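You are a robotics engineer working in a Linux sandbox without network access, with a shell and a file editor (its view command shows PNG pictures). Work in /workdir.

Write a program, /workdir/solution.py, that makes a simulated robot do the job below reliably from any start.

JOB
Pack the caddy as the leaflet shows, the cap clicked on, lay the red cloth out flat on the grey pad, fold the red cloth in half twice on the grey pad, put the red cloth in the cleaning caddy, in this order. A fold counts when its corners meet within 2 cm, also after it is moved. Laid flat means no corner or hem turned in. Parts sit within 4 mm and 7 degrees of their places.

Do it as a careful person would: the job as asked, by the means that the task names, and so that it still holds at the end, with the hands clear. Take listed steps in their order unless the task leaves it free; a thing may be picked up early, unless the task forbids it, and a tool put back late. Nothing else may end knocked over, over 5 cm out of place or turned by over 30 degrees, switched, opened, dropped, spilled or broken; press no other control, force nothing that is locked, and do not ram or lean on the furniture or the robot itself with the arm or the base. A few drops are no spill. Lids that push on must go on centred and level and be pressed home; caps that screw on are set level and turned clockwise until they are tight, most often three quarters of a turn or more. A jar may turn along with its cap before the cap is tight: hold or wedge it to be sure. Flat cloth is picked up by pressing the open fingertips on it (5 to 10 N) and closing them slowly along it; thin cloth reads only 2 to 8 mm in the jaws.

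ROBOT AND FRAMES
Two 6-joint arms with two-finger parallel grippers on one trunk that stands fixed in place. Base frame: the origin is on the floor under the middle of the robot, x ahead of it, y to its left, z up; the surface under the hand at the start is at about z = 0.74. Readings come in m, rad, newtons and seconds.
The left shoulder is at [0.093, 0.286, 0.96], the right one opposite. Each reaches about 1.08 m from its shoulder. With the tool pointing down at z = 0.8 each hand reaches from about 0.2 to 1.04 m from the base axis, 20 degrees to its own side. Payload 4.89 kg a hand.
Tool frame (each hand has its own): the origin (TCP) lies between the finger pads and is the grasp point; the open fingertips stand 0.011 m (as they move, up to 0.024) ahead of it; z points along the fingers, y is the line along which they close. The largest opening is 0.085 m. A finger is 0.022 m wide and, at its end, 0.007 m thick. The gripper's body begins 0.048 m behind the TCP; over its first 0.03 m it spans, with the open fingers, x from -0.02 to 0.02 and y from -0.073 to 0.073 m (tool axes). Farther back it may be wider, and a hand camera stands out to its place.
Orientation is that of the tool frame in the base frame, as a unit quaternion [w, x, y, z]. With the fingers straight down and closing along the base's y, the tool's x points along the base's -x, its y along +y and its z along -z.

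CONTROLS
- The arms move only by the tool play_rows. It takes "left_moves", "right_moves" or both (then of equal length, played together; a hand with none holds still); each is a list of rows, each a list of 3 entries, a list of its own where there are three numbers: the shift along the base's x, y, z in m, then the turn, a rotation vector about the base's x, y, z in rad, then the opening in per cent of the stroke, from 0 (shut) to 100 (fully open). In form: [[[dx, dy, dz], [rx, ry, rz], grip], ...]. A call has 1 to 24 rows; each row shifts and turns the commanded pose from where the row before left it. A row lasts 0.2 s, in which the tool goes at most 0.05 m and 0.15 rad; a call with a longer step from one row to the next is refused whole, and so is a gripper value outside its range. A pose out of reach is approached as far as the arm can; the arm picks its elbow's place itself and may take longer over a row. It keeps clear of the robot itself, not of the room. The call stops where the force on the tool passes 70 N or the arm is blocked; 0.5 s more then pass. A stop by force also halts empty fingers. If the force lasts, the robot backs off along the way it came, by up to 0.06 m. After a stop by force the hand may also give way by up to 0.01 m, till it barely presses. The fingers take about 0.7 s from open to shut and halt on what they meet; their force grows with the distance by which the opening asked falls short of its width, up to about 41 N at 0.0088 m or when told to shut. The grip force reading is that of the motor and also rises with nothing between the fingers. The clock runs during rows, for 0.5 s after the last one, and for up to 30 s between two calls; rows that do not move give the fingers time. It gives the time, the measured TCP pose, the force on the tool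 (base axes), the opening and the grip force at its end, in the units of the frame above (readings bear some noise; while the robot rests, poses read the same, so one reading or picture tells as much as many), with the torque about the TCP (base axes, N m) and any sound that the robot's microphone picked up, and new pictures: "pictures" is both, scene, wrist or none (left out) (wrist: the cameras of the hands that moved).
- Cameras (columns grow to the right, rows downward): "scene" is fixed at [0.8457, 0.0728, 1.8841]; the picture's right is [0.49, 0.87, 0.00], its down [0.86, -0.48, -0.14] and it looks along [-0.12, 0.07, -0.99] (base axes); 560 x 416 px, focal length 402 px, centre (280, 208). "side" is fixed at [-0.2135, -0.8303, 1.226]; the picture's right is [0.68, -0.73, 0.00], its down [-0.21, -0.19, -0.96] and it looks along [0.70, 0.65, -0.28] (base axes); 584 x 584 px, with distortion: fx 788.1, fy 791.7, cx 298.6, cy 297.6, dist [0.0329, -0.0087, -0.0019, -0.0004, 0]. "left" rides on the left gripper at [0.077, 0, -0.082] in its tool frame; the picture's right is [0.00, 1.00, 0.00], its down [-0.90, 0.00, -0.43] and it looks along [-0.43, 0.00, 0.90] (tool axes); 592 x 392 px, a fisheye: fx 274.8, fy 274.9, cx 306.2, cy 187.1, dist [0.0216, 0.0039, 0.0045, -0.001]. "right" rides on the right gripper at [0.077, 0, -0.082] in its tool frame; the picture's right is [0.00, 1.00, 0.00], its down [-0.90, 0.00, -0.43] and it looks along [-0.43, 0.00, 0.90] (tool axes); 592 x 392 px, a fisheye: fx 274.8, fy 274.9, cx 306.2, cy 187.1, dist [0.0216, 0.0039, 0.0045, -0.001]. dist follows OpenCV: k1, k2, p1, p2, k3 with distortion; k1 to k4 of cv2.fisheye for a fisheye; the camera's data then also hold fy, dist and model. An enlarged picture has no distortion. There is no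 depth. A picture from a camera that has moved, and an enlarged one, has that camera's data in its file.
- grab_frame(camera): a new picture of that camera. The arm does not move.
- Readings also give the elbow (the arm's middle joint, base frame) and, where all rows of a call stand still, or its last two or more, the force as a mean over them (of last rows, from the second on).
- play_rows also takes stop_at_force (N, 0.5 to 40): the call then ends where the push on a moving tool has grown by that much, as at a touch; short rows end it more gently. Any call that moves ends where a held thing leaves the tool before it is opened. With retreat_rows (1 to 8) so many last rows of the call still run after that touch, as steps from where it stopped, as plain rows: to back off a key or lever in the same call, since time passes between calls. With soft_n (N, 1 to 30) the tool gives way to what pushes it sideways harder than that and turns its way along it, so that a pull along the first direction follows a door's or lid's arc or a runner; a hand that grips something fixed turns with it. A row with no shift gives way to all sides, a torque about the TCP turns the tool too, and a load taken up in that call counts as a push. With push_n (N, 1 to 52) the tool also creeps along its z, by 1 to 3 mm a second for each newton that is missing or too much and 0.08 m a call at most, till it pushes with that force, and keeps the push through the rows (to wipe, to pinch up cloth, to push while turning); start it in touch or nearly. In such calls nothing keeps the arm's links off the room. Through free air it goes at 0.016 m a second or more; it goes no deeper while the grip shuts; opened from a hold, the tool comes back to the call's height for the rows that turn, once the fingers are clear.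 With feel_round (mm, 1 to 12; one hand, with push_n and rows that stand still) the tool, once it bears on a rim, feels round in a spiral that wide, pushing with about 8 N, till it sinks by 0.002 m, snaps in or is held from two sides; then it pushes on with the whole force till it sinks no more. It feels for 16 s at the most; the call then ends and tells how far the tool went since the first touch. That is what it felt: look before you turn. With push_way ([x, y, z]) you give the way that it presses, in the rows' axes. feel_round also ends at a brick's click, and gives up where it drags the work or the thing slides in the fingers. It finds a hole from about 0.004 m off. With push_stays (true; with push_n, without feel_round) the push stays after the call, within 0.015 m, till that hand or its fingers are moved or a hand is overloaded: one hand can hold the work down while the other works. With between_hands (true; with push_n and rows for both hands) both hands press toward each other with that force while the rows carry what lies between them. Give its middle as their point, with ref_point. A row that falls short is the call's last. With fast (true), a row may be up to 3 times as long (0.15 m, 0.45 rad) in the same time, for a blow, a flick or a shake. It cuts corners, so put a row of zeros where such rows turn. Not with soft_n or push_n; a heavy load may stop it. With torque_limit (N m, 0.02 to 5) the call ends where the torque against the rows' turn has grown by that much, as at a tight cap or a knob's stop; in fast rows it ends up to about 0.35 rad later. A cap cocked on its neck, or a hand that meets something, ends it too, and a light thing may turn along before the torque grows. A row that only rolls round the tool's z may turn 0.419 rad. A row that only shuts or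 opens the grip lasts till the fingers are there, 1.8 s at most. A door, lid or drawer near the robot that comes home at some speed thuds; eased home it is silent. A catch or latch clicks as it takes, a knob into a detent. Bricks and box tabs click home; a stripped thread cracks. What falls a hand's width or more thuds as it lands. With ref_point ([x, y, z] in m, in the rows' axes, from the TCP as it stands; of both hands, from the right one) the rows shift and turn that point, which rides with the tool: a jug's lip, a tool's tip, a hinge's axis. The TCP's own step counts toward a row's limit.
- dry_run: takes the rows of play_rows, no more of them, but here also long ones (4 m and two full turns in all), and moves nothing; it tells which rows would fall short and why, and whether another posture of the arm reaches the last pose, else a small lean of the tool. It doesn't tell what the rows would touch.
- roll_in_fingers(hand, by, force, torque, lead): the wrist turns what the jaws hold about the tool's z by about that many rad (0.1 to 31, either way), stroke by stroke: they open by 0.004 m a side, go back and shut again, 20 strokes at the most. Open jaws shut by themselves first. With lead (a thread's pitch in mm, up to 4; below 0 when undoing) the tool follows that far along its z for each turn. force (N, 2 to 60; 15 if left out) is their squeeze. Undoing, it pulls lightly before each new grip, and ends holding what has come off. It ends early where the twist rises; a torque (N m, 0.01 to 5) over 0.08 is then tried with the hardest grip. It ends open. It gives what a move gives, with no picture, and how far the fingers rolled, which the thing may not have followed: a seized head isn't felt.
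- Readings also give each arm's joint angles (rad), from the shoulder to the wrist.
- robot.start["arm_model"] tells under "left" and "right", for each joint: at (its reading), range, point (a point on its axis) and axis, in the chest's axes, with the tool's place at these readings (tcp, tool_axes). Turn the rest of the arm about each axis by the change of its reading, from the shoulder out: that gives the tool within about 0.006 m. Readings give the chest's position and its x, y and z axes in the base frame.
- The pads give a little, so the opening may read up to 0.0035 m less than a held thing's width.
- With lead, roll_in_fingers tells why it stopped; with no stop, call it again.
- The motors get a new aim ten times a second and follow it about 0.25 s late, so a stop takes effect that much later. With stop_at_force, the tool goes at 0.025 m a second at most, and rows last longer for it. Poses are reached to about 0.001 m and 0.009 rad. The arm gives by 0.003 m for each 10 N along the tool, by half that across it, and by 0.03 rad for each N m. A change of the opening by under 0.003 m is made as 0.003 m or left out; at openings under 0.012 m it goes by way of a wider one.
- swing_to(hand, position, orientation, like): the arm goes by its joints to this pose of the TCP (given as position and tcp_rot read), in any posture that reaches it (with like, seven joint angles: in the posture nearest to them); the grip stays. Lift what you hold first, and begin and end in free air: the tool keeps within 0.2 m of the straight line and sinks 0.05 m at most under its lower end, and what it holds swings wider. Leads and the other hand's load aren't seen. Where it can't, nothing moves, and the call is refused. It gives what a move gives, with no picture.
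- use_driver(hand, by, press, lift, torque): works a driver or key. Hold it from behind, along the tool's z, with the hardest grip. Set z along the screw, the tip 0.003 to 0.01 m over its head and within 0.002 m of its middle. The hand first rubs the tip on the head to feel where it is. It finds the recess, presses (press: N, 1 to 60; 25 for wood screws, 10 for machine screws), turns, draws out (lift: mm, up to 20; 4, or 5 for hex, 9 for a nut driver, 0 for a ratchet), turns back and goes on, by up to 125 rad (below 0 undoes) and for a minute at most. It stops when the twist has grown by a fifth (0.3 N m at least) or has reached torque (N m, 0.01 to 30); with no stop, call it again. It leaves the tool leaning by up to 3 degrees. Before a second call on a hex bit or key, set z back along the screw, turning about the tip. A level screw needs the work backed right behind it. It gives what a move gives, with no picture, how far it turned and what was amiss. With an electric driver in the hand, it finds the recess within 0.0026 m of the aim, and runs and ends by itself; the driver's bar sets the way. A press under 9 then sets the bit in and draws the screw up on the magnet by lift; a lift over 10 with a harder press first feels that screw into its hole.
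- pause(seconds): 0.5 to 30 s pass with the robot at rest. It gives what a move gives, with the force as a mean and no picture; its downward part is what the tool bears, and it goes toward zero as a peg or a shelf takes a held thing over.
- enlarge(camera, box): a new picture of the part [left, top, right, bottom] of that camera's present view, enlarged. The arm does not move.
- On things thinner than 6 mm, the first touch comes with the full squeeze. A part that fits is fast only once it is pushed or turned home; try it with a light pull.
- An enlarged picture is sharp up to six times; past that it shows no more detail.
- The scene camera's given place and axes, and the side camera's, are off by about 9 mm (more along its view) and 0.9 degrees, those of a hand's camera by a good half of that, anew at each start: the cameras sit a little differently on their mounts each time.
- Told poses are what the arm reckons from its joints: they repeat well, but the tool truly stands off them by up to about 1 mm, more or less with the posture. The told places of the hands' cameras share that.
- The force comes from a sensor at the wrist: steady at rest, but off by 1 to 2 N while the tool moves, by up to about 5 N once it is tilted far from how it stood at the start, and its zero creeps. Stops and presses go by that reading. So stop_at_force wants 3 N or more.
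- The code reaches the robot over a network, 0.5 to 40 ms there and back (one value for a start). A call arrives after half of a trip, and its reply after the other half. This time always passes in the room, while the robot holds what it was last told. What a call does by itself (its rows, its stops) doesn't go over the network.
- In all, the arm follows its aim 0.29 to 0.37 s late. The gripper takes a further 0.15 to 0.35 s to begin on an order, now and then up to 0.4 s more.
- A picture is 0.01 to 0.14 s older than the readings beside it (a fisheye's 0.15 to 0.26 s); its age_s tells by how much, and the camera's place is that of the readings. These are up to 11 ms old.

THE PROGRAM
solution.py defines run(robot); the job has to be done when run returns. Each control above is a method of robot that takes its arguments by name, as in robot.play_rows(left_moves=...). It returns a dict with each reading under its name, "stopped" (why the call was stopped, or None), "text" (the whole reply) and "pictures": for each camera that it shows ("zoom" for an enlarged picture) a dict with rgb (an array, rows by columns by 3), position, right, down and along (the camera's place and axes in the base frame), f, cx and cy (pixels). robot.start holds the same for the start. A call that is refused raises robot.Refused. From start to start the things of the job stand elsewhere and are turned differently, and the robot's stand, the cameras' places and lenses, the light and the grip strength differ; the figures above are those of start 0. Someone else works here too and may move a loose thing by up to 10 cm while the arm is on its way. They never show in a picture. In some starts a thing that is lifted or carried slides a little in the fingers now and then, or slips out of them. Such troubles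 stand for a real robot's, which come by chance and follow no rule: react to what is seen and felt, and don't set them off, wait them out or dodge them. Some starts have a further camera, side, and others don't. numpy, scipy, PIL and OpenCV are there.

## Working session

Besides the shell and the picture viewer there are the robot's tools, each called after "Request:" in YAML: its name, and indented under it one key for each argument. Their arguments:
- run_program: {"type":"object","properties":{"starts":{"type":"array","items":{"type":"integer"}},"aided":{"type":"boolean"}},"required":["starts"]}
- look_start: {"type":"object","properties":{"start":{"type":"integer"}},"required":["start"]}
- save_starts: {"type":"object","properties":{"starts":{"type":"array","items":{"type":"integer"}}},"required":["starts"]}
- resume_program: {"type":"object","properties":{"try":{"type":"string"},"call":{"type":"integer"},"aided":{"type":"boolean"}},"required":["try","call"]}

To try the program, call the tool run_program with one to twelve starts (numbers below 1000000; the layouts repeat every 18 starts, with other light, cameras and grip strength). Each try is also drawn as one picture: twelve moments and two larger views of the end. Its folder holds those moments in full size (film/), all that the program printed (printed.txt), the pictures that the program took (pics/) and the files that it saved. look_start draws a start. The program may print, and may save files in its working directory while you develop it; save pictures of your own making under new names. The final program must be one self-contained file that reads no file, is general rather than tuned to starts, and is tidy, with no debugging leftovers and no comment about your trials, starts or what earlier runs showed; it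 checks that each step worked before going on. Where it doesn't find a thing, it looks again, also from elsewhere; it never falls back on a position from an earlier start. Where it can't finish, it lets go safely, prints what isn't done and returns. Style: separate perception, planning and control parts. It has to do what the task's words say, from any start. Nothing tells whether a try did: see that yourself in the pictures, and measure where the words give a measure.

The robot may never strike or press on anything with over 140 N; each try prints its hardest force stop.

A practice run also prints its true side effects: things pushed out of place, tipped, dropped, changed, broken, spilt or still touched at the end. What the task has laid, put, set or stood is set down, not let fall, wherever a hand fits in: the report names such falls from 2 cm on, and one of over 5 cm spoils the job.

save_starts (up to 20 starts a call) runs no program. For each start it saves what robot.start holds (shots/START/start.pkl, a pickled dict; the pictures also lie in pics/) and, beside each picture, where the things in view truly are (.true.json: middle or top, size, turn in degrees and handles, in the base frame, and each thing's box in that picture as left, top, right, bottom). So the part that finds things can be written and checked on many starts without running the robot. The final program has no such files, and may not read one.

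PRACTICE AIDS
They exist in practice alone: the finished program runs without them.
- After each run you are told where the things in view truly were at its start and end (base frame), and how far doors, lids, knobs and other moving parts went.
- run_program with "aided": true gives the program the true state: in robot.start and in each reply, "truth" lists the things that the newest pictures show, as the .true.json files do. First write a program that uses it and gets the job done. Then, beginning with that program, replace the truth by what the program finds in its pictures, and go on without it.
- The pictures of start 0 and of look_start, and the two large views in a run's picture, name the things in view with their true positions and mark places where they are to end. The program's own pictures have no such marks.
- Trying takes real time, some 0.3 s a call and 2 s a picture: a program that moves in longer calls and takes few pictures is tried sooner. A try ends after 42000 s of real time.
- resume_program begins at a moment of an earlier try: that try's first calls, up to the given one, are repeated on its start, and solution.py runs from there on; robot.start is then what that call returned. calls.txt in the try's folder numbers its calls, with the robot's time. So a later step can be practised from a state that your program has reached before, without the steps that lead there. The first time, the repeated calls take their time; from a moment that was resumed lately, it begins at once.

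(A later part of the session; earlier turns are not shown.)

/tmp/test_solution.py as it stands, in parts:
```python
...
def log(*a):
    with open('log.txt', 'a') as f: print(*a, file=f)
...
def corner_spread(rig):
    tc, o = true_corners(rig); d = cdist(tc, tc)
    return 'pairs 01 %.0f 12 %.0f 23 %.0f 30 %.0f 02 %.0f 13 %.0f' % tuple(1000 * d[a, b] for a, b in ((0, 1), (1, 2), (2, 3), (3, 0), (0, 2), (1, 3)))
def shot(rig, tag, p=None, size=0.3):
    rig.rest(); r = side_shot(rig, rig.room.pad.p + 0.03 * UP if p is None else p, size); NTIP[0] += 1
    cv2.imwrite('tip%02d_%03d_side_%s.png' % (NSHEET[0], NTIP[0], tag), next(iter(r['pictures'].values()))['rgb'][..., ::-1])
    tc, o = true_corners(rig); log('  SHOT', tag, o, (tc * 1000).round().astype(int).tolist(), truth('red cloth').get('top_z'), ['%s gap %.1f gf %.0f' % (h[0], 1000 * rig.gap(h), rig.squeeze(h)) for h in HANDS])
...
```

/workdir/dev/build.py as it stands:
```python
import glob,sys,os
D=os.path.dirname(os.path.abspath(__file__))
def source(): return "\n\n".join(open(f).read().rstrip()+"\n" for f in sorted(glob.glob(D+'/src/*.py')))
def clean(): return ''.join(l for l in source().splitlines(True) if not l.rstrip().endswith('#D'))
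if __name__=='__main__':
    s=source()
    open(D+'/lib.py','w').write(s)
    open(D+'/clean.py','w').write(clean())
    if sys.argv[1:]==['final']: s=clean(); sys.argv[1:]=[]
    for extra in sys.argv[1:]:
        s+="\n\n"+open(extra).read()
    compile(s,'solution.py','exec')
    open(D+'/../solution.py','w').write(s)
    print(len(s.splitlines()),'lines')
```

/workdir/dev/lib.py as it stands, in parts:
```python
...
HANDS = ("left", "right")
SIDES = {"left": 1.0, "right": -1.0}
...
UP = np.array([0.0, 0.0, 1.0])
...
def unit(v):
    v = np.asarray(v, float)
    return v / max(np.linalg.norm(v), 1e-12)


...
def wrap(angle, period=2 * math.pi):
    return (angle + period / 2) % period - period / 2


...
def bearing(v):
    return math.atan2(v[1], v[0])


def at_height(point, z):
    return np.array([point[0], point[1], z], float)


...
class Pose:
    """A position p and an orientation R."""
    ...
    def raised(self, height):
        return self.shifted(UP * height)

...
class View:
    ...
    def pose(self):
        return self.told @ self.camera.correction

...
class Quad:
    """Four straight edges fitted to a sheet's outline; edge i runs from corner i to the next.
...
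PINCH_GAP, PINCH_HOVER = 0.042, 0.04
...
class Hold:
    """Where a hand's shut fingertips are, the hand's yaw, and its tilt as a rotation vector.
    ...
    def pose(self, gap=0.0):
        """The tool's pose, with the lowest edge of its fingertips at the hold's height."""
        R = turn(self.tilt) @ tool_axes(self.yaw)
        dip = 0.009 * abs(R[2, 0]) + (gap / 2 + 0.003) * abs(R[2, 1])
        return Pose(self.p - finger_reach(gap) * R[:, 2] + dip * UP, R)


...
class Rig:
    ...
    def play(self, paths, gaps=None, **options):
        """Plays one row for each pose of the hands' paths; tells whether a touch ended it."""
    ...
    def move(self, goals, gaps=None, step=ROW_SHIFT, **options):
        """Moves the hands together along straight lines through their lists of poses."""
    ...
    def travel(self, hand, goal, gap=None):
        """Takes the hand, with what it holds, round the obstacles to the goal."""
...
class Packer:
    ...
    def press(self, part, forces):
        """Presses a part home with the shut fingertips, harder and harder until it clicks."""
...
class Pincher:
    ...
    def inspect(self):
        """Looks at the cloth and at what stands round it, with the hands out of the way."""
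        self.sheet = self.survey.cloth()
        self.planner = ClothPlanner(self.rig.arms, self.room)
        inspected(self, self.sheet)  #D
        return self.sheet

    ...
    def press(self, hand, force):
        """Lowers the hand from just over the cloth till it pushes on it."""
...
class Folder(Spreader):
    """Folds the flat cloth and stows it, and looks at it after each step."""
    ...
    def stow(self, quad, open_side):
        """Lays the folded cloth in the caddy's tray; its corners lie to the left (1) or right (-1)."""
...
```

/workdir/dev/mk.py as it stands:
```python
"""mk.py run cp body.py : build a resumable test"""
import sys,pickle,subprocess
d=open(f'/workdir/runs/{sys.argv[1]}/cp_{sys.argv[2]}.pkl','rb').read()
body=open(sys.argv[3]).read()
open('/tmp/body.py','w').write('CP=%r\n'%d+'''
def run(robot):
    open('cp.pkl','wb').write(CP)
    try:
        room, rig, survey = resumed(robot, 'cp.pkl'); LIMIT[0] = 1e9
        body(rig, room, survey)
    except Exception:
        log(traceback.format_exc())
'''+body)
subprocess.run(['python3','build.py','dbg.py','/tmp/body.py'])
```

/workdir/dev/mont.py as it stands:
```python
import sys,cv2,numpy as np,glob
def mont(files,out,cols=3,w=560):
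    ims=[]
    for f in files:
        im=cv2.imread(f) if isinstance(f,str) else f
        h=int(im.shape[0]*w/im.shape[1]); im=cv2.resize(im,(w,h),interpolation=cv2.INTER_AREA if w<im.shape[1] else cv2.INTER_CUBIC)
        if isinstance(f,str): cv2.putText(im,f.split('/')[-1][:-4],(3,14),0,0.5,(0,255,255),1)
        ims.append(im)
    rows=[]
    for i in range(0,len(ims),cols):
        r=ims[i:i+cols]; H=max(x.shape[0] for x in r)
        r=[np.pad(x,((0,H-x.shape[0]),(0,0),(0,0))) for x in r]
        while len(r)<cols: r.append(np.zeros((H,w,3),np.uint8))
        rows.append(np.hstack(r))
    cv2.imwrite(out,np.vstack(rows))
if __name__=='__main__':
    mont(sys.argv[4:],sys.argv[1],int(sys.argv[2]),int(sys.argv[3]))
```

View /workdir/v/a.png

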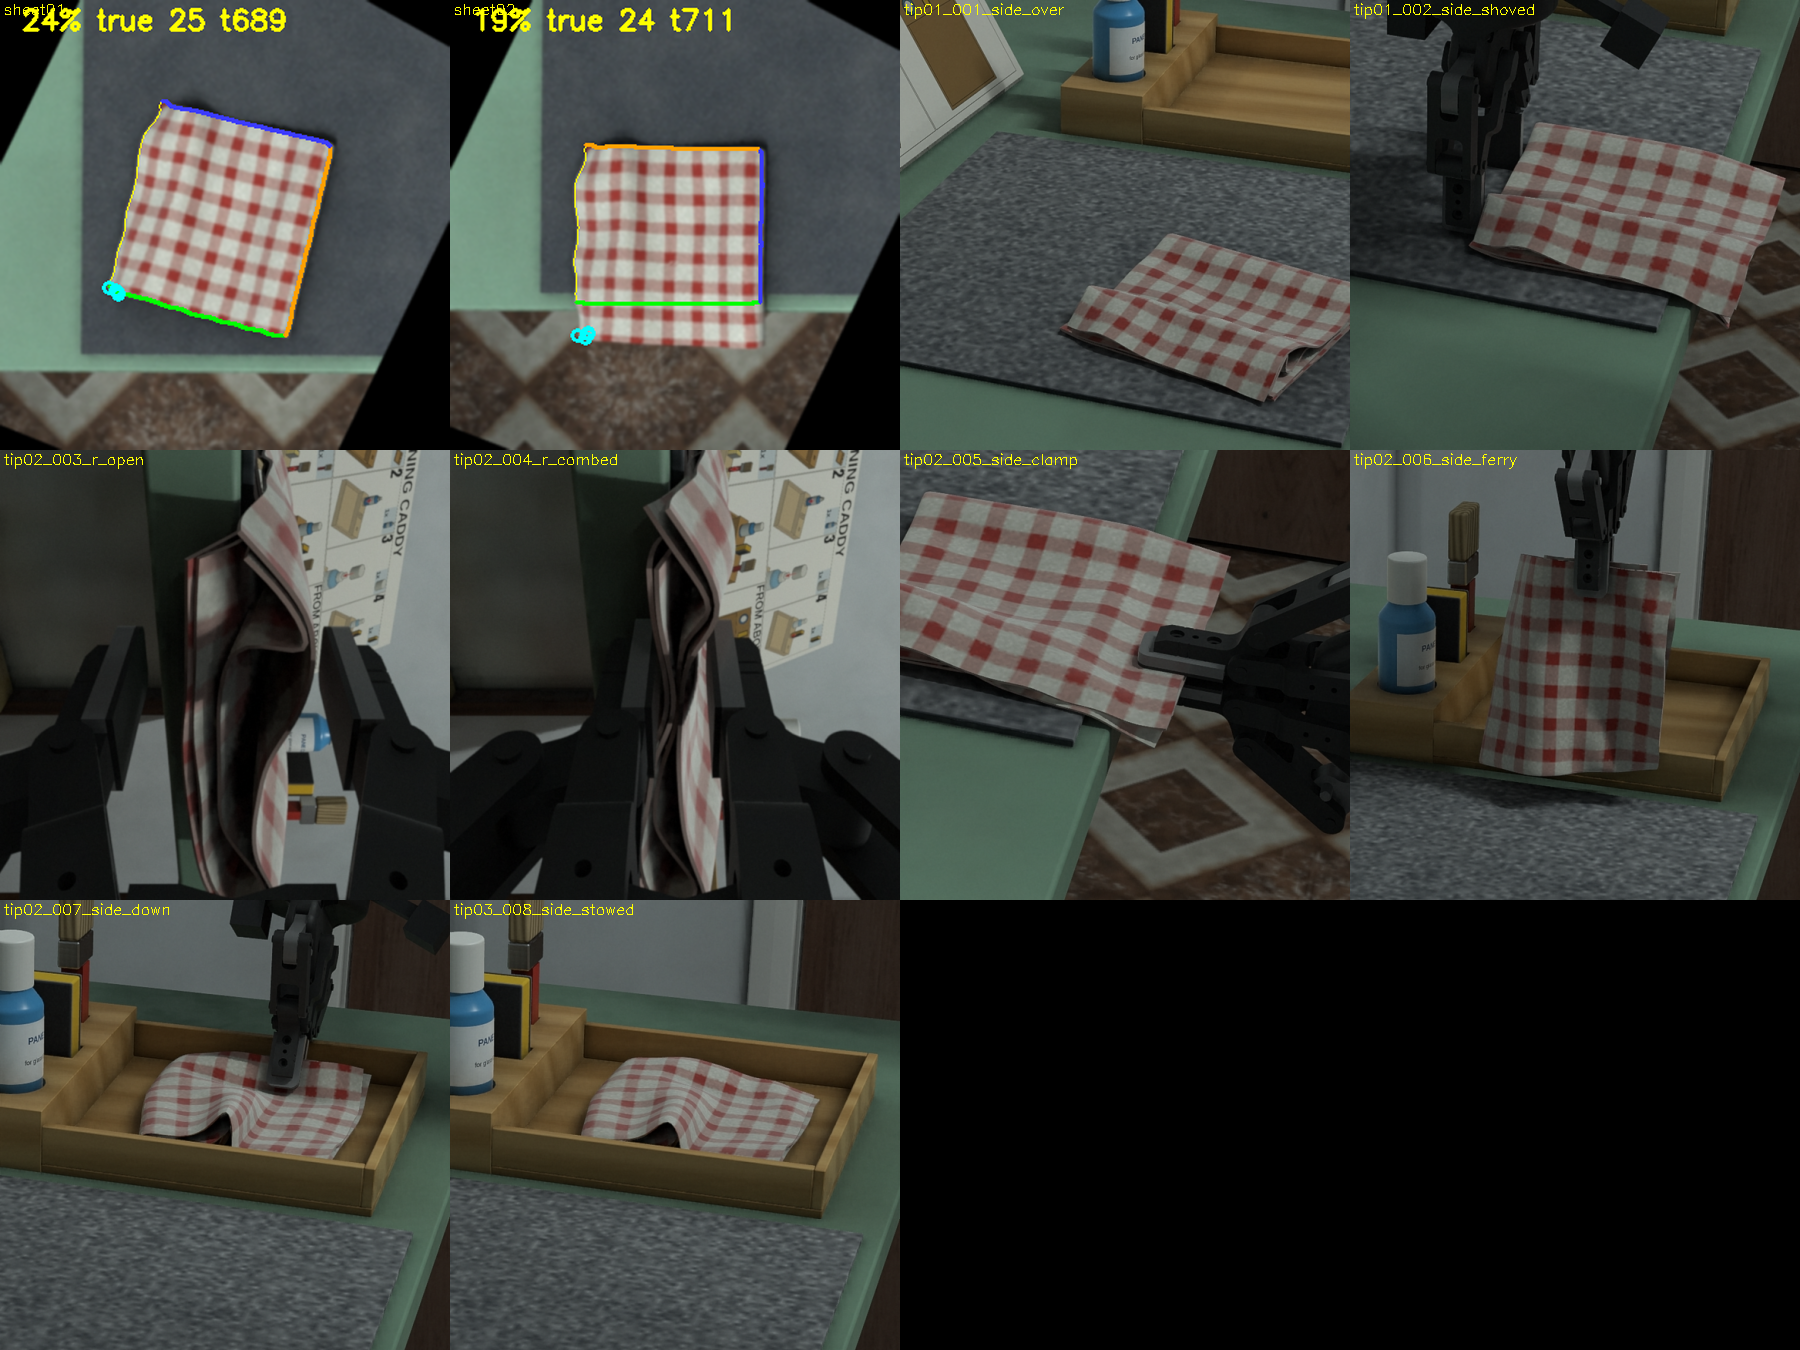

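```bash
cd /workdir/dev; cat > t25.py <<'EOF'
import glob,re,sys,numpy as np
from scipy.spatial.distance import pdist
def arr(l): return np.array(eval(re.search(r'(\[\[.*?\]\])',l).group(1)),float)
def nums(s): return np.array([float(v) for v in s.split()])
for f in sorted(sum((glob.glob('/workdir/runs/%s_*/log.txt'%r) for r in sys.argv[1:]),[])):
    L=open(f).read().split('\n'); k=[i for i,l in enumerate(L) if l.startswith('STOWED')]
    if not k: continue
    k=k[-1]; j=max(i for i,l in enumerate(L[:k]) if l.startswith('FOLD 2'))
    q=max(i for i in range(j) if 'QUAD [[' in L[i]); s=max(i for i in range(j) if L[i].startswith('SHEET'))
    ln=nums(re.search(r'len \[(.*?)\]',L[q]).group(1)); Q=arr(L[q]); c=arr(L[s])
    side=1 if np.linalg.norm(Q[2]-c[:,:2].mean(0))<np.linalg.norm(Q[3]-c[:,:2].mean(0)) else -1
    near,far=(Q[2],Q[3])[::side]; u=(near-far)/np.linalg.norm(near-far)
    o=np.argsort(c[:,2]); 
    sh=[arr(l) for l in L[j:k] if 'SHOT shoved' in l][-1]; o=np.argsort(sh[:,2]); lo,up=o[:2],o[2:]
    cl=[arr(l) for l in L[j:k] if 'SHOT clamp' in l][-1]; st=[arr(l) for l in L[j:k] if 'SHOT stowed' in l][-1]
    q2=max(i for i in range(k) if 'QUAD [[' in L[i]); ln2=nums(re.search(r'len \[(.*?)\]',L[q2]).group(1)); bl=nums(re.search(r'blunt \[(.*?)\]',L[q2]).group(1))
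    d=lambda c,u:(c[up,:2].mean(0)-c[lo,:2].mean(0))@u
    top=re.search(r'\]\] ([\d.]+)',[l for l in L[j:k] if 'SHOT shoved' in l][-1]).group(1)
    print(f[14:26],'side %+d'%side,'far/near %3.0f %3.0f'%(ln[0],ln[2]),'rag',L[q].split()[-1],'top',top,'| off f2 %+3.0f shove %+3.0f clamp %+3.0f stow %+3.0f'%(d(c,u),d(sh,np.array([0,side])),d(cl,np.array([0,side])),d(st,np.array([-side,0]))),'end %2.0f/%2.0f'%(pdist(st[:,:2]).max(),pdist(st).max()),ln2.astype(int),bl.astype(int))
EOF
python3 t25.py 047 048 049 050 057 058
```

```text
047_start39/ side +1 far/near 148 148 rag 2 top 0.76 | off f2  +3 shove  +0 clamp  +1 stow  +4 end 16/16 [148 146 160 151] [3 1 9 6]
047_start41/ side +1 far/near 149 146 rag 2 top 0.76 | off f2  +3 shove  +1 clamp  +0 stow  +5 end 12/13 [149 150 151 143] [2 3 6 3]
047_start42/ side +1 far/near 140 140 rag 4 top 0.765 | off f2  -2 shove  -2 clamp +10 stow +14 end 18/18 [153 149 152 152] [1 0 4 9]
047_start43/ side -1 far/near 135 149 rag 7 top 0.769 | off f2 +14 shove +14 clamp +22 stow +23 end 33/34 [149 139 154 147] [10  5  4  3]
047_start48/ side +1 far/near 149 145 rag 2 top 0.758 | off f2  +6 shove  +4 clamp  +2 stow +10 end 18/20 [148 150 159 142] [2 0 8 6]
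047_start53/ side +1 far/near 146 146 rag 2 top 0.759 | off f2  +1 shove  +0 clamp  +0 stow  +4 end 11/12 [151 148 151 144] [4 1 5 1]
048_start54/ side -1 far/near 148 148 rag 4 top 0.759 | off f2  +1 shove  +0 clamp  +1 stow  -2 end  7/12 [157 148 146 149] [5 4 3 4]
048_start55/ side +1 far/near 147 147 rag 3 top 0.76 | off f2  +7 shove  +6 clamp  +6 stow  +6 end 17/18 [151 148 150 150] [2 4 2 3]
048_start56/ side +1 far/near 146 150 rag 6 top 0.764 | off f2  +6 shove  +6 clamp  +6 stow +11 end 19/20 [146 155 160 132] [ 1  4 14  4]
048_start57/ side +1 far/near 147 147 rag 2 top 0.758 | off f2  +3 shove  +3 clamp  +2 stow  +6 end  7/10 [157 146 147 121] [ 4 13  1  3]
048_start58/ side -1 far/near 146 147 rag 3 top 0.759 | off f2  -5 shove  -6 clamp  -2 stow  +1 end 29/36 [157 152 150 132] [6 7 4 5]
048_start59/ side +1 far/near 148 146 rag 2 top 0.758 | off f2  -4 shove  -4 clamp  -3 stow  -1 end  9/16 [151 149 149 142] [2 3 3 2]
048_start61/ side -1 far/near 149 146 rag 4 top 0.76 | off f2  -1 shove  -2 clamp  -1 stow  -4 end 11/13 [149 146 148 144] [3 2 3 2]
048_start62/ side +1 far/near 149 146 rag 3 top 0.759 | off f2  -9 shove -10 clamp -12 stow  -8 end 27/35 [154 148 151 143] [4 2 2 1]
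048_start64/ side -1 far/near 136 141 rag 4 top 0.767 | off f2  -2 shove  -3 clamp  -2 stow  -3 end 19/19 [152 133 147 134] [6 7 3 6]
048_start66/ side +1 far/near 143 137 rag 9 top 0.769 | off f2  -8 shove  -8 clamp  -6 stow  -4 end 16/16 [152 146 149 126] [3 5 3 1]
048_start68/ side -1 far/near 149 145 rag 2 top 0.758 | off f2  +2 shove  +2 clamp  +4 stow  +2 end  9/11 [149 147 152 141] [0 3 4 5]
049_start73/ side +1 far/near 148 154 rag 2 top 0.76 | off f2  -4 shove  -4 clamp  -2 stow  -0 end 10/10 [158 149 149 149] [3 6 2 4]
049_start74/ side +1 far/near 139 142 rag 4 top 0.77 | off f2  -3 shove  -6 clamp  -6 stow  -2 end  8/20 [153 142 151 141] [2 5 2 2]
049_start76/ side -1 far/near 138 141 rag 4 top 0.765 | off f2  -1 shove  -2 clamp  +4 stow  +1 end  4/11 [151 139 161 134] [ 6  1 11 32]
049_start78/ side +1 far/near 149 150 rag 3 top 0.758 | off f2  +0 shove  +0 clamp  +2 stow  +4 end  8/11 [159 149 150 147] [3 7 2 0]
049_start80/ side +1 far/near 147 147 rag 4 top 0.759 | off f2  +5 shove  +4 clamp  +4 stow  +5 end  8/20 [150 149 148 148] [3 3 2 4]
049_start81/ side +1 far/near 138 141 rag 4 top 0.763 | off f2  -0 shove  +0 clamp  +2 stow  +4 end 10/10 [153 142 149 139] [9 4 7 3]
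049_start82/ side -1 far/near 149 149 rag 4 top 0.759 | off f2  -7 shove  -8 clamp  -8 stow -11 end 13/18 [147 148 148 144] [2 1 3 3]
049_start83/ side -1 far/near 148 150 rag 3 top 0.759 | off f2  -4 shove  -5 clamp  -2 stow  -6 end 10/10 [ 78  73  77 168] [0 0 5 0]
049_start85/ side +1 far/near 146 146 rag 3 top 0.76 | off f2  -1 shove  -2 clamp  -2 stow  +1 end  9/10 [149 149 149 147] [3 3 3 2]
049_start88/ side +1 far/near 147 146 rag 2 top 0.758 | off f2  -0 shove  +0 clamp  -0 stow  +2 end  9/10 [148 149 148 149] [2 3 3 4]
050_start101 side -1 far/near 148 144 rag 3 top 0.76 | off f2  +7 shove  +6 clamp  +7 stow  +4 end  7/ 7 [147 147 158 146] [0 1 4 7]
050_start104 side -1 far/near 148 146 rag 3 top 0.759 | off f2  +0 shove  +0 clamp  +0 stow  -0 end 11/15 [154 148 161 147] [1 2 4 6]
050_start105 side +1 far/near 137 142 rag 3 top 0.775 | off f2  -0 shove  +1 clamp  -4 stow  -2 end 15/17 [154 140 161 141] [9 6 8 2]
050_start107 side +1 far/near 148 147 rag 3 top 0.762 | off f2  +1 shove  +0 clamp  -2 stow  +0 end  5/ 8 [154 149 156 143] [4 5 2 4]
050_start90/ side -1 far/near 148 147 rag 5 top 0.76 | off f2  -9 shove -10 clamp  -7 stow -12 end 17/18 [156 147 155 145] [9 2 4 3]
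050_start91/ side +1 far/near 147 147 rag 3 top 0.761 | off f2  +1 shove  +0 clamp  +0 stow  +2 end 10/11 [153 148 157 141] [2 4 2 5]
050_start95/ side +1 far/near 149 147 rag 6 top 0.759 | off f2  -1 shove  -2 clamp  -2 stow  -2 end  9/10 [157 162 157 123] [ 9 14  7  2]
050_start97/ side -1 far/near 151 148 rag 3 top 0.76 | off f2  -6 shove  -6 clamp  -7 stow  -9 end 12/13 [147 150 149 145] [3 1 3 2]
050_start98/ side +1 far/near 138 140 rag 4 top 0.766 | off f2  +1 shove  +2 clamp  +6 stow +11 end 28/29 [154 120 150 134] [4 0 2 4]
057_start121 side +1 far/near 140 138 rag 7 top 0.767 | off f2  +5 shove  +5 clamp +20 stow +22 end 25/25 [149 134 154 148] [ 5  6  1 10]
058_start120 side +1 far/near 148 145 rag 2 top 0.759 | off f2  -5 shove  -4 clamp  +0 stow  -2 end  9/24 [154 150 153 141] [3 3 3 3]
```

```bash
cd /workdir/dev; F=""; for r in 050_start98 050_start105 049_start74 049_start76 049_start81 050_start107 050_start104 050_start101; do F="$F $(ls ../runs/$r/tip*side_mid.png | tail -1) $(ls ../runs/$r/tip*side_over.png | tail -1)"; done; echo $F | tr ' ' '\n' | sed 's/.*runs.//' | paste - -; python3 mont.py ../v/a.png 4 450 $F; for r in 050_start98 050_start105 049_start74 049_start76 049_start81 050_start107 050_start104 050_start101 050_start90 050_start91 050_start95 050_start97; do echo $r; grep -E "crept|SHOT mid" ../runs/$r/log.txt | tail -2 | cut -c1-200; done
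```

```text
050_start98/tip13_005_side_mid.png	050_start98/tip14_006_side_over.png
050_start105/tip34_006_side_mid.png	050_start105/tip35_007_side_over.png
049_start74/tip45_011_side_mid.png	049_start74/tip46_012_side_over.png
049_start76/tip93_026_side_mid.png	049_start76/tip94_027_side_over.png
049_start81/tip13_006_side_mid.png	049_start81/tip14_007_side_over.png
050_start107/tip16_005_side_mid.png	050_start107/tip17_006_side_over.png
050_start104/tip18_005_side_mid.png	050_start104/tip19_006_side_over.png
050_start101/tip12_005_side_mid.png	050_start101/tip13_006_side_over.png
050_start98
  SHOT mid 0.29 [[647, 111, 745], [645, 110, 746], [610, -28, 883], [607, -28, 881]] 0.884 ['l gap 2.7 gf 22', 'r gap 2.4 gf 20']
  crept [0.6489 0.1147 0.7462] [0.6452 0.1124 0.7462] 5.587412626951579
050_start105
  SHOT mid 0.29 [[648, 9, 745], [605, -127, 879], [609, -128, 881], [650, 7, 758]] 0.883 ['l gap 2.3 gf 36', 'r gap 2.3 gf 36']
  crept [0.6483 0.0128 0.7455] [0.6458 0.0106 0.7455] 3.3346950994445383
049_start74
  SHOT mid 0.29 [[608, -29, 881], [645, 108, 748], [644, 112, 745], [608, -30, 885]] 0.885 ['l gap 2.3 gf 35', 'r gap 2.3 gf 35']
  crept [0.6467 0.1129 0.7458] [0.6437 0.1109 0.7458] 3.7832934495432875
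049_start76
  SHOT mid 0.3 [[614, 5, 883], [651, -130, 756], [656, -138, 746], [611, 5, 882]] 0.883 ['l gap 2.0 gf 45', 'r gap 2.4 gf 45']
  crept [ 0.6566 -0.1386  0.7461] [ 0.6536 -0.1374  0.7461] -3.9491149295670698
049_start81
  SHOT mid 0.29 [[610, -27, 884], [648, 112, 750], [648, 112, 745], [612, -29, 883]] 0.884 ['l gap 2.9 gf 23', 'r gap 2.5 gf 23']
  crept [0.6533 0.1163 0.7461] [0.6474 0.1141 0.7461] 6.8270780066929975
050_start107
  SHOT mid 0.29 [[659, -26, 882], [663, -28, 888], [695, 115, 745], [697, 111, 747]] 0.888 ['l gap 2.5 gf 43', 'r gap 2.5 gf 43']
  crept [0.6979 0.1153 0.7459] [0.6947 0.1151 0.7459] 4.033188652598604
050_start104
  SHOT mid 0.3 [[608, 58, 879], [657, -79, 764], [650, -86, 745], [608, 59, 882]] 0.882 ['l gap 2.9 gf 7', 'r gap 2.5 gf 32']
  crept [ 0.6503 -0.0864  0.7459] [ 0.649  -0.087   0.7459] -2.943285288640332
050_start101
  SHOT mid 0.29 [[608, 55, 887], [649, -82, 745], [652, -85, 752], [609, 54, 878]] 0.887 ['l gap 2.2 gf 34', 'r gap 2.2 gf 34']
  crept [ 0.6521 -0.0901  0.746 ] [ 0.6501 -0.0885  0.746 ] -3.8048946616115322
050_start90
  SHOT mid 0.3 [[651, -134, 745], [608, 11, 881], [608, 10, 878], [649, -132, 746]] 0.882 ['l gap 2.9 gf 4', 'r gap 2.3 gf 36']
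  crept [ 0.6475 -0.1339  0.7466] [ 0.6456 -0.1335  0.7466] -2.192557730579859
050_start91
  SHOT mid 0.3 [[647, 16, 745], [606, -127, 884], [606, -126, 883], [646, 14, 747]] 0.884 ['l gap 2.2 gf 39', 'r gap 3.0 gf 7']
  crept [0.6464 0.0156 0.7454] [0.6439 0.0155 0.7454] 2.093363035253834
050_start95
  SHOT mid 0.29 [[699, 67, 745], [660, -73, 887], [661, -72, 887], [703, 61, 754]] 0.889 ['l gap 2.7 gf 22', 'r gap 2.4 gf 22']
  crept [0.7038 0.0679 0.7456] [0.7012 0.0671 0.7456] 2.8548242913263935
050_start97
  SHOT mid 0.31 [[611, 12, 879], [645, -131, 748], [647, -132, 747], [611, 13, 877]] 0.879 ['l gap 2.3 gf 26', 'r gap 2.3 gf 27']
  crept [ 0.6526 -0.1344  0.7459] [ 0.6457 -0.1337  0.7459] -10.090176970592983
```

View /workdir/v/a.png

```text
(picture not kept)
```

```bash
cd /workdir/dev; cp -r src ../v/src_ctx24; cat > b_sm.py <<'EOF'
def smoothing(planner, quad, open_side, gap, first=0.06, last=0.15, inset=0.014, along=0.068):
    near, far = quad.corners[[2, 1] if open_side > 0 else [3, 0]]
    across = -quad.outs[1 if open_side > 0 else 3]
    point = at_height(near + along * unit(far - near), planner.room.pad.p[2] + 0.004)
    pinning, stroking = HANDS[::int(open_side)]
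    yaw = bearing(across)
    steps = [{pinning: Hold(point + inset * across, yaw),
              stroking: Hold(point + run * across, wrap(yaw + math.pi), 0.25 * np.cross(UP, across))} for run in np.linspace(first, last, 16)]
    return (pinning, stroking), steps

def stroke(f, quad, open_side, gap=0.085, force=3.0, rise=0.0005, **kw):
    rig = f.rig
    (pinning, stroking), steps = smoothing(f.planner, quad, open_side, gap, **kw)
    path = f.planner.path(steps, gap)
    log('leans', [round(math.acos(-path[h][i].R[2, 2]), 2) for h in path for i in (0, -1)])
    pin = path[pinning][0]
    rig.travel(pinning, pin.raised(PINCH_HOVER), gap)
    rig.move({pinning: pin.raised(0.005)}, step=0.01)
    f.press(pinning, 8.0)
    shot(rig, 'pinned', quad.middle, 0.25)
    first = path[stroking][0]
    rig.travel(stroking, first.raised(PINCH_HOVER), gap)
    rig.move({stroking: first.raised(0.005)}, step=0.01)
    f.press(stroking, force)
    shot(rig, 'set', quad.middle, 0.25)
    sunk = rig.pose(stroking).p[2] - first.p[2] + rise
    rig.play({stroking: [p.raised(sunk) for p in path[stroking][:9]]})
    shot(rig, 'half', quad.middle, 0.25)
    rig.play({stroking: [p.raised(sunk) for p in path[stroking][9:]]})
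    shot(rig, 'stroked', quad.middle, 0.25)
    for h in (stroking, pinning):
        try: rig.move({h: rig.pose(h).raised(PINCH_HOVER)})
        except Stopped: rig.move({h: rig.pose(h).raised(PINCH_HOVER)})

def body(rig, room, survey):
    room.caddy = room.pad @ Pose([-0.01, -0.31, -0.004])
    f = Folder(rig, room, survey)
    keeper = HANDS[int(room.pad.p[1] < -0.02)]
    quad = Quad(f.inspect()); log('FOLD 2', corner_spread(rig)); shot(rig, 'over')
    stroke(f, quad, -SIDES[keeper])
    quad = Quad(f.inspect()); log('FOLD 2', corner_spread(rig)); shot(rig, 'smoothed', quad.middle, 0.25)
    f.stow(quad, -SIDES[keeper])
EOF
python3 mk.py 056_start121 off b_sm.py
```

```text
3527 lines
```

Request:
resume_program:
  try: "056_start121"
  call: 353
  aided: true

```text
start 121: the program ran to its end; ended at 714 s after 23 calls; force stops 1, the hardest at 77 N; side effects: cd cloth is still touched; picture: runs/059_start121/film.png
truly, at the start (base frame, m): mister bottle middle [0.846, 0.19, 0.803], turned -123.0 degrees; felt eraser middle [0.95, 0.264, 0.782], turned 72.0 degrees; dusting brush middle [0.652, 0.276, 0.748], turned 16.0 degrees; mister cap middle [0.962, 0.385, 0.756], turned 24.0 degrees; red cloth middle [0.777, 0.235, 0.761], its own corners [[0.769, 0.342, 0.743], [0.82, 0.262, 0.749], [0.714, 0.131, 0.745], [0.745, 0.286, 0.745]], 23% lying open; grey pad top [0.78, -0.035, 0.744], turned -90.0 degrees; cleaning caddy top [0.739, -0.345, 0.746], turned -90.0 degrees; cleaning caddy middle [0.77, -0.345, 0.761], turned -90.0 degrees
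truly, at the end (base frame, m): mister bottle middle [0.875, -0.277, 0.811], turned -60.0 degrees; felt eraser middle [0.876, -0.348, 0.79], turned -90.0 degrees; dusting brush middle [0.875, -0.417, 0.816], turned 90.0 degrees; mister cap middle [0.875, -0.277, 0.864], turned 36.0 degrees; red cloth middle [0.693, 0.004, 0.749], its own corners [[0.637, 0.076, 0.745], [0.638, 0.076, 0.747], [0.64, 0.076, 0.75], [0.642, 0.083, 0.751]], 25% lying open; grey pad top [0.78, -0.035, 0.744], turned -90.0 degrees; cleaning caddy top [0.738, -0.345, 0.746], turned -90.0 degrees; cleaning caddy middle [0.77, -0.345, 0.761], turned -90.0 degrees; caddy leaflet middle [1.093, -0.136, 0.873], turned -93.0 degrees
```

```bash
cd /workdir/dev; cat ../runs/059_start121/log.txt | cut -c1-230;  python3 mont.py ../v/a.png 3 550 ../runs/059_start121/tip*.png
```

```text
  caddy fits [np.float64(0.87), np.float64(0.86)]
overview caddy  heap (array([0.6993, 0.0346, 0.7696]), array([0.0655, 0.0752, 0.03  ]))
SHEET 1  area 0.238 true 0.25 [[647, 114, 745], [648, 114, 747], [650, 116, 750], [652, 121, 747]] hems ['140/124', '149/118', '133/108', '148/100'] t689 real 7
  QUAD [[760, -47], [793, 89], [651, 122], [613, -12]] len [140. 146. 138. 151.] blunt [2. 6. 2. 3.] ragged 7
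FOLD 2 pairs 01 2 12 4 23 6 30 9 02 6 13 8
  SHOT over 0.25 [[647, 114, 745], [648, 114, 747], [650, 116, 750], [652, 121, 747]] 0.767 ['l gap 22.4 gf 0', 'r gap 22.4 gf 0']
leans [0.3, 0.0, 0.55, 0.25]
    t695.0 18  l [0.7152 0.0963 0.8012] gap 85.3 gf 0 F [-1.8  0.3  0.3]  
    t696.4 4  l [0.7144 0.0966 0.7658] gap 85.3 gf 0 F [-1.4 -0.3  0.6]  
    t698.3 6 {'push_n': 8.0} l [0.7147 0.0963 0.7596] gap 85.7 gf 0 F [-2.8 -0.1  8.4]  
  press left F 8.4 off 4 z 0.7491
  SHOT pinned 0.25 [[647, 114, 746], [648, 114, 747], [651, 116, 751], [655, 124, 753]] 0.766 ['l gap 85.7 gf 0', 'r gap 22.4 gf 0']
    t703.8 18  r [0.7021 0.0429 0.8025] gap 85.3 gf 0 F [-0.7 -1.6 -0.3]  
    t705.3 4  r [0.7025 0.042  0.7667] gap 85.3 gf 0 F [-0.4 -1.3  0. ]  
    t707.1 6 {'push_n': 3.0} r [0.7026 0.0422 0.7628] gap 85.3 gf 0 F [ 0.  -1.5  3.3]  
  press right F 3.3 off 30 z 0.7534
  SHOT set 0.25 [[647, 114, 746], [648, 114, 748], [651, 116, 751], [655, 124, 753]] 0.765 ['l gap 85.7 gf 0', 'r gap 85.3 gf 0']
    t710.7 9  r [0.694  0.0062 0.7623] gap 84.3 gf 0 F [ 6.9 26.8 -0.1]  
  SHOT half 0.25 [[644, 97, 746], [645, 97, 748], [647, 98, 750], [648, 106, 751]] 0.764 ['l gap 85.3 gf 0', 'r gap 84.3 gf 0']
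    t713.5 7  r [ 0.6878 -0.0149  0.764 ] gap 85.3 gf 0 F [ 1.9  7.2 -0.3] STOP stopped in row 7 (right hand): the force on the tool passed its limit at 77 N (the readings are from after the stop); the commande ['stops so far: 1, 
Traceback (most recent call last):
  File "solution.py", line 3483, in run
    body(rig, room, survey)
    ~~~~^^^^^^^^^^^^^^^^^^^
  File "solution.py", line 3525, in body
    stroke(f, quad, -SIDES[keeper])
    ~~~~~~^^^^^^^^^^^^^^^^^^^^^^^^^
  File "solution.py", line 3514, in stroke
    rig.play({stroking: [p.raised(sunk) for p in path[stroking][9:]]})
    ~~~~~~~~^^^^^^^^^^^^^^^^^^^^^^^^^^^^^^^^^^^^^^^^^^^^^^^^^^^^^^^^^^
  File "solution.py", line 2247, in play
    raise Stopped(reason or "a pose was out of reach")
<run_path>.Stopped: stopped in row 7 (right hand): the force on the tool passed its limit at 77 N (the readings are from after the stop); the commanded pose is now the measured one
```

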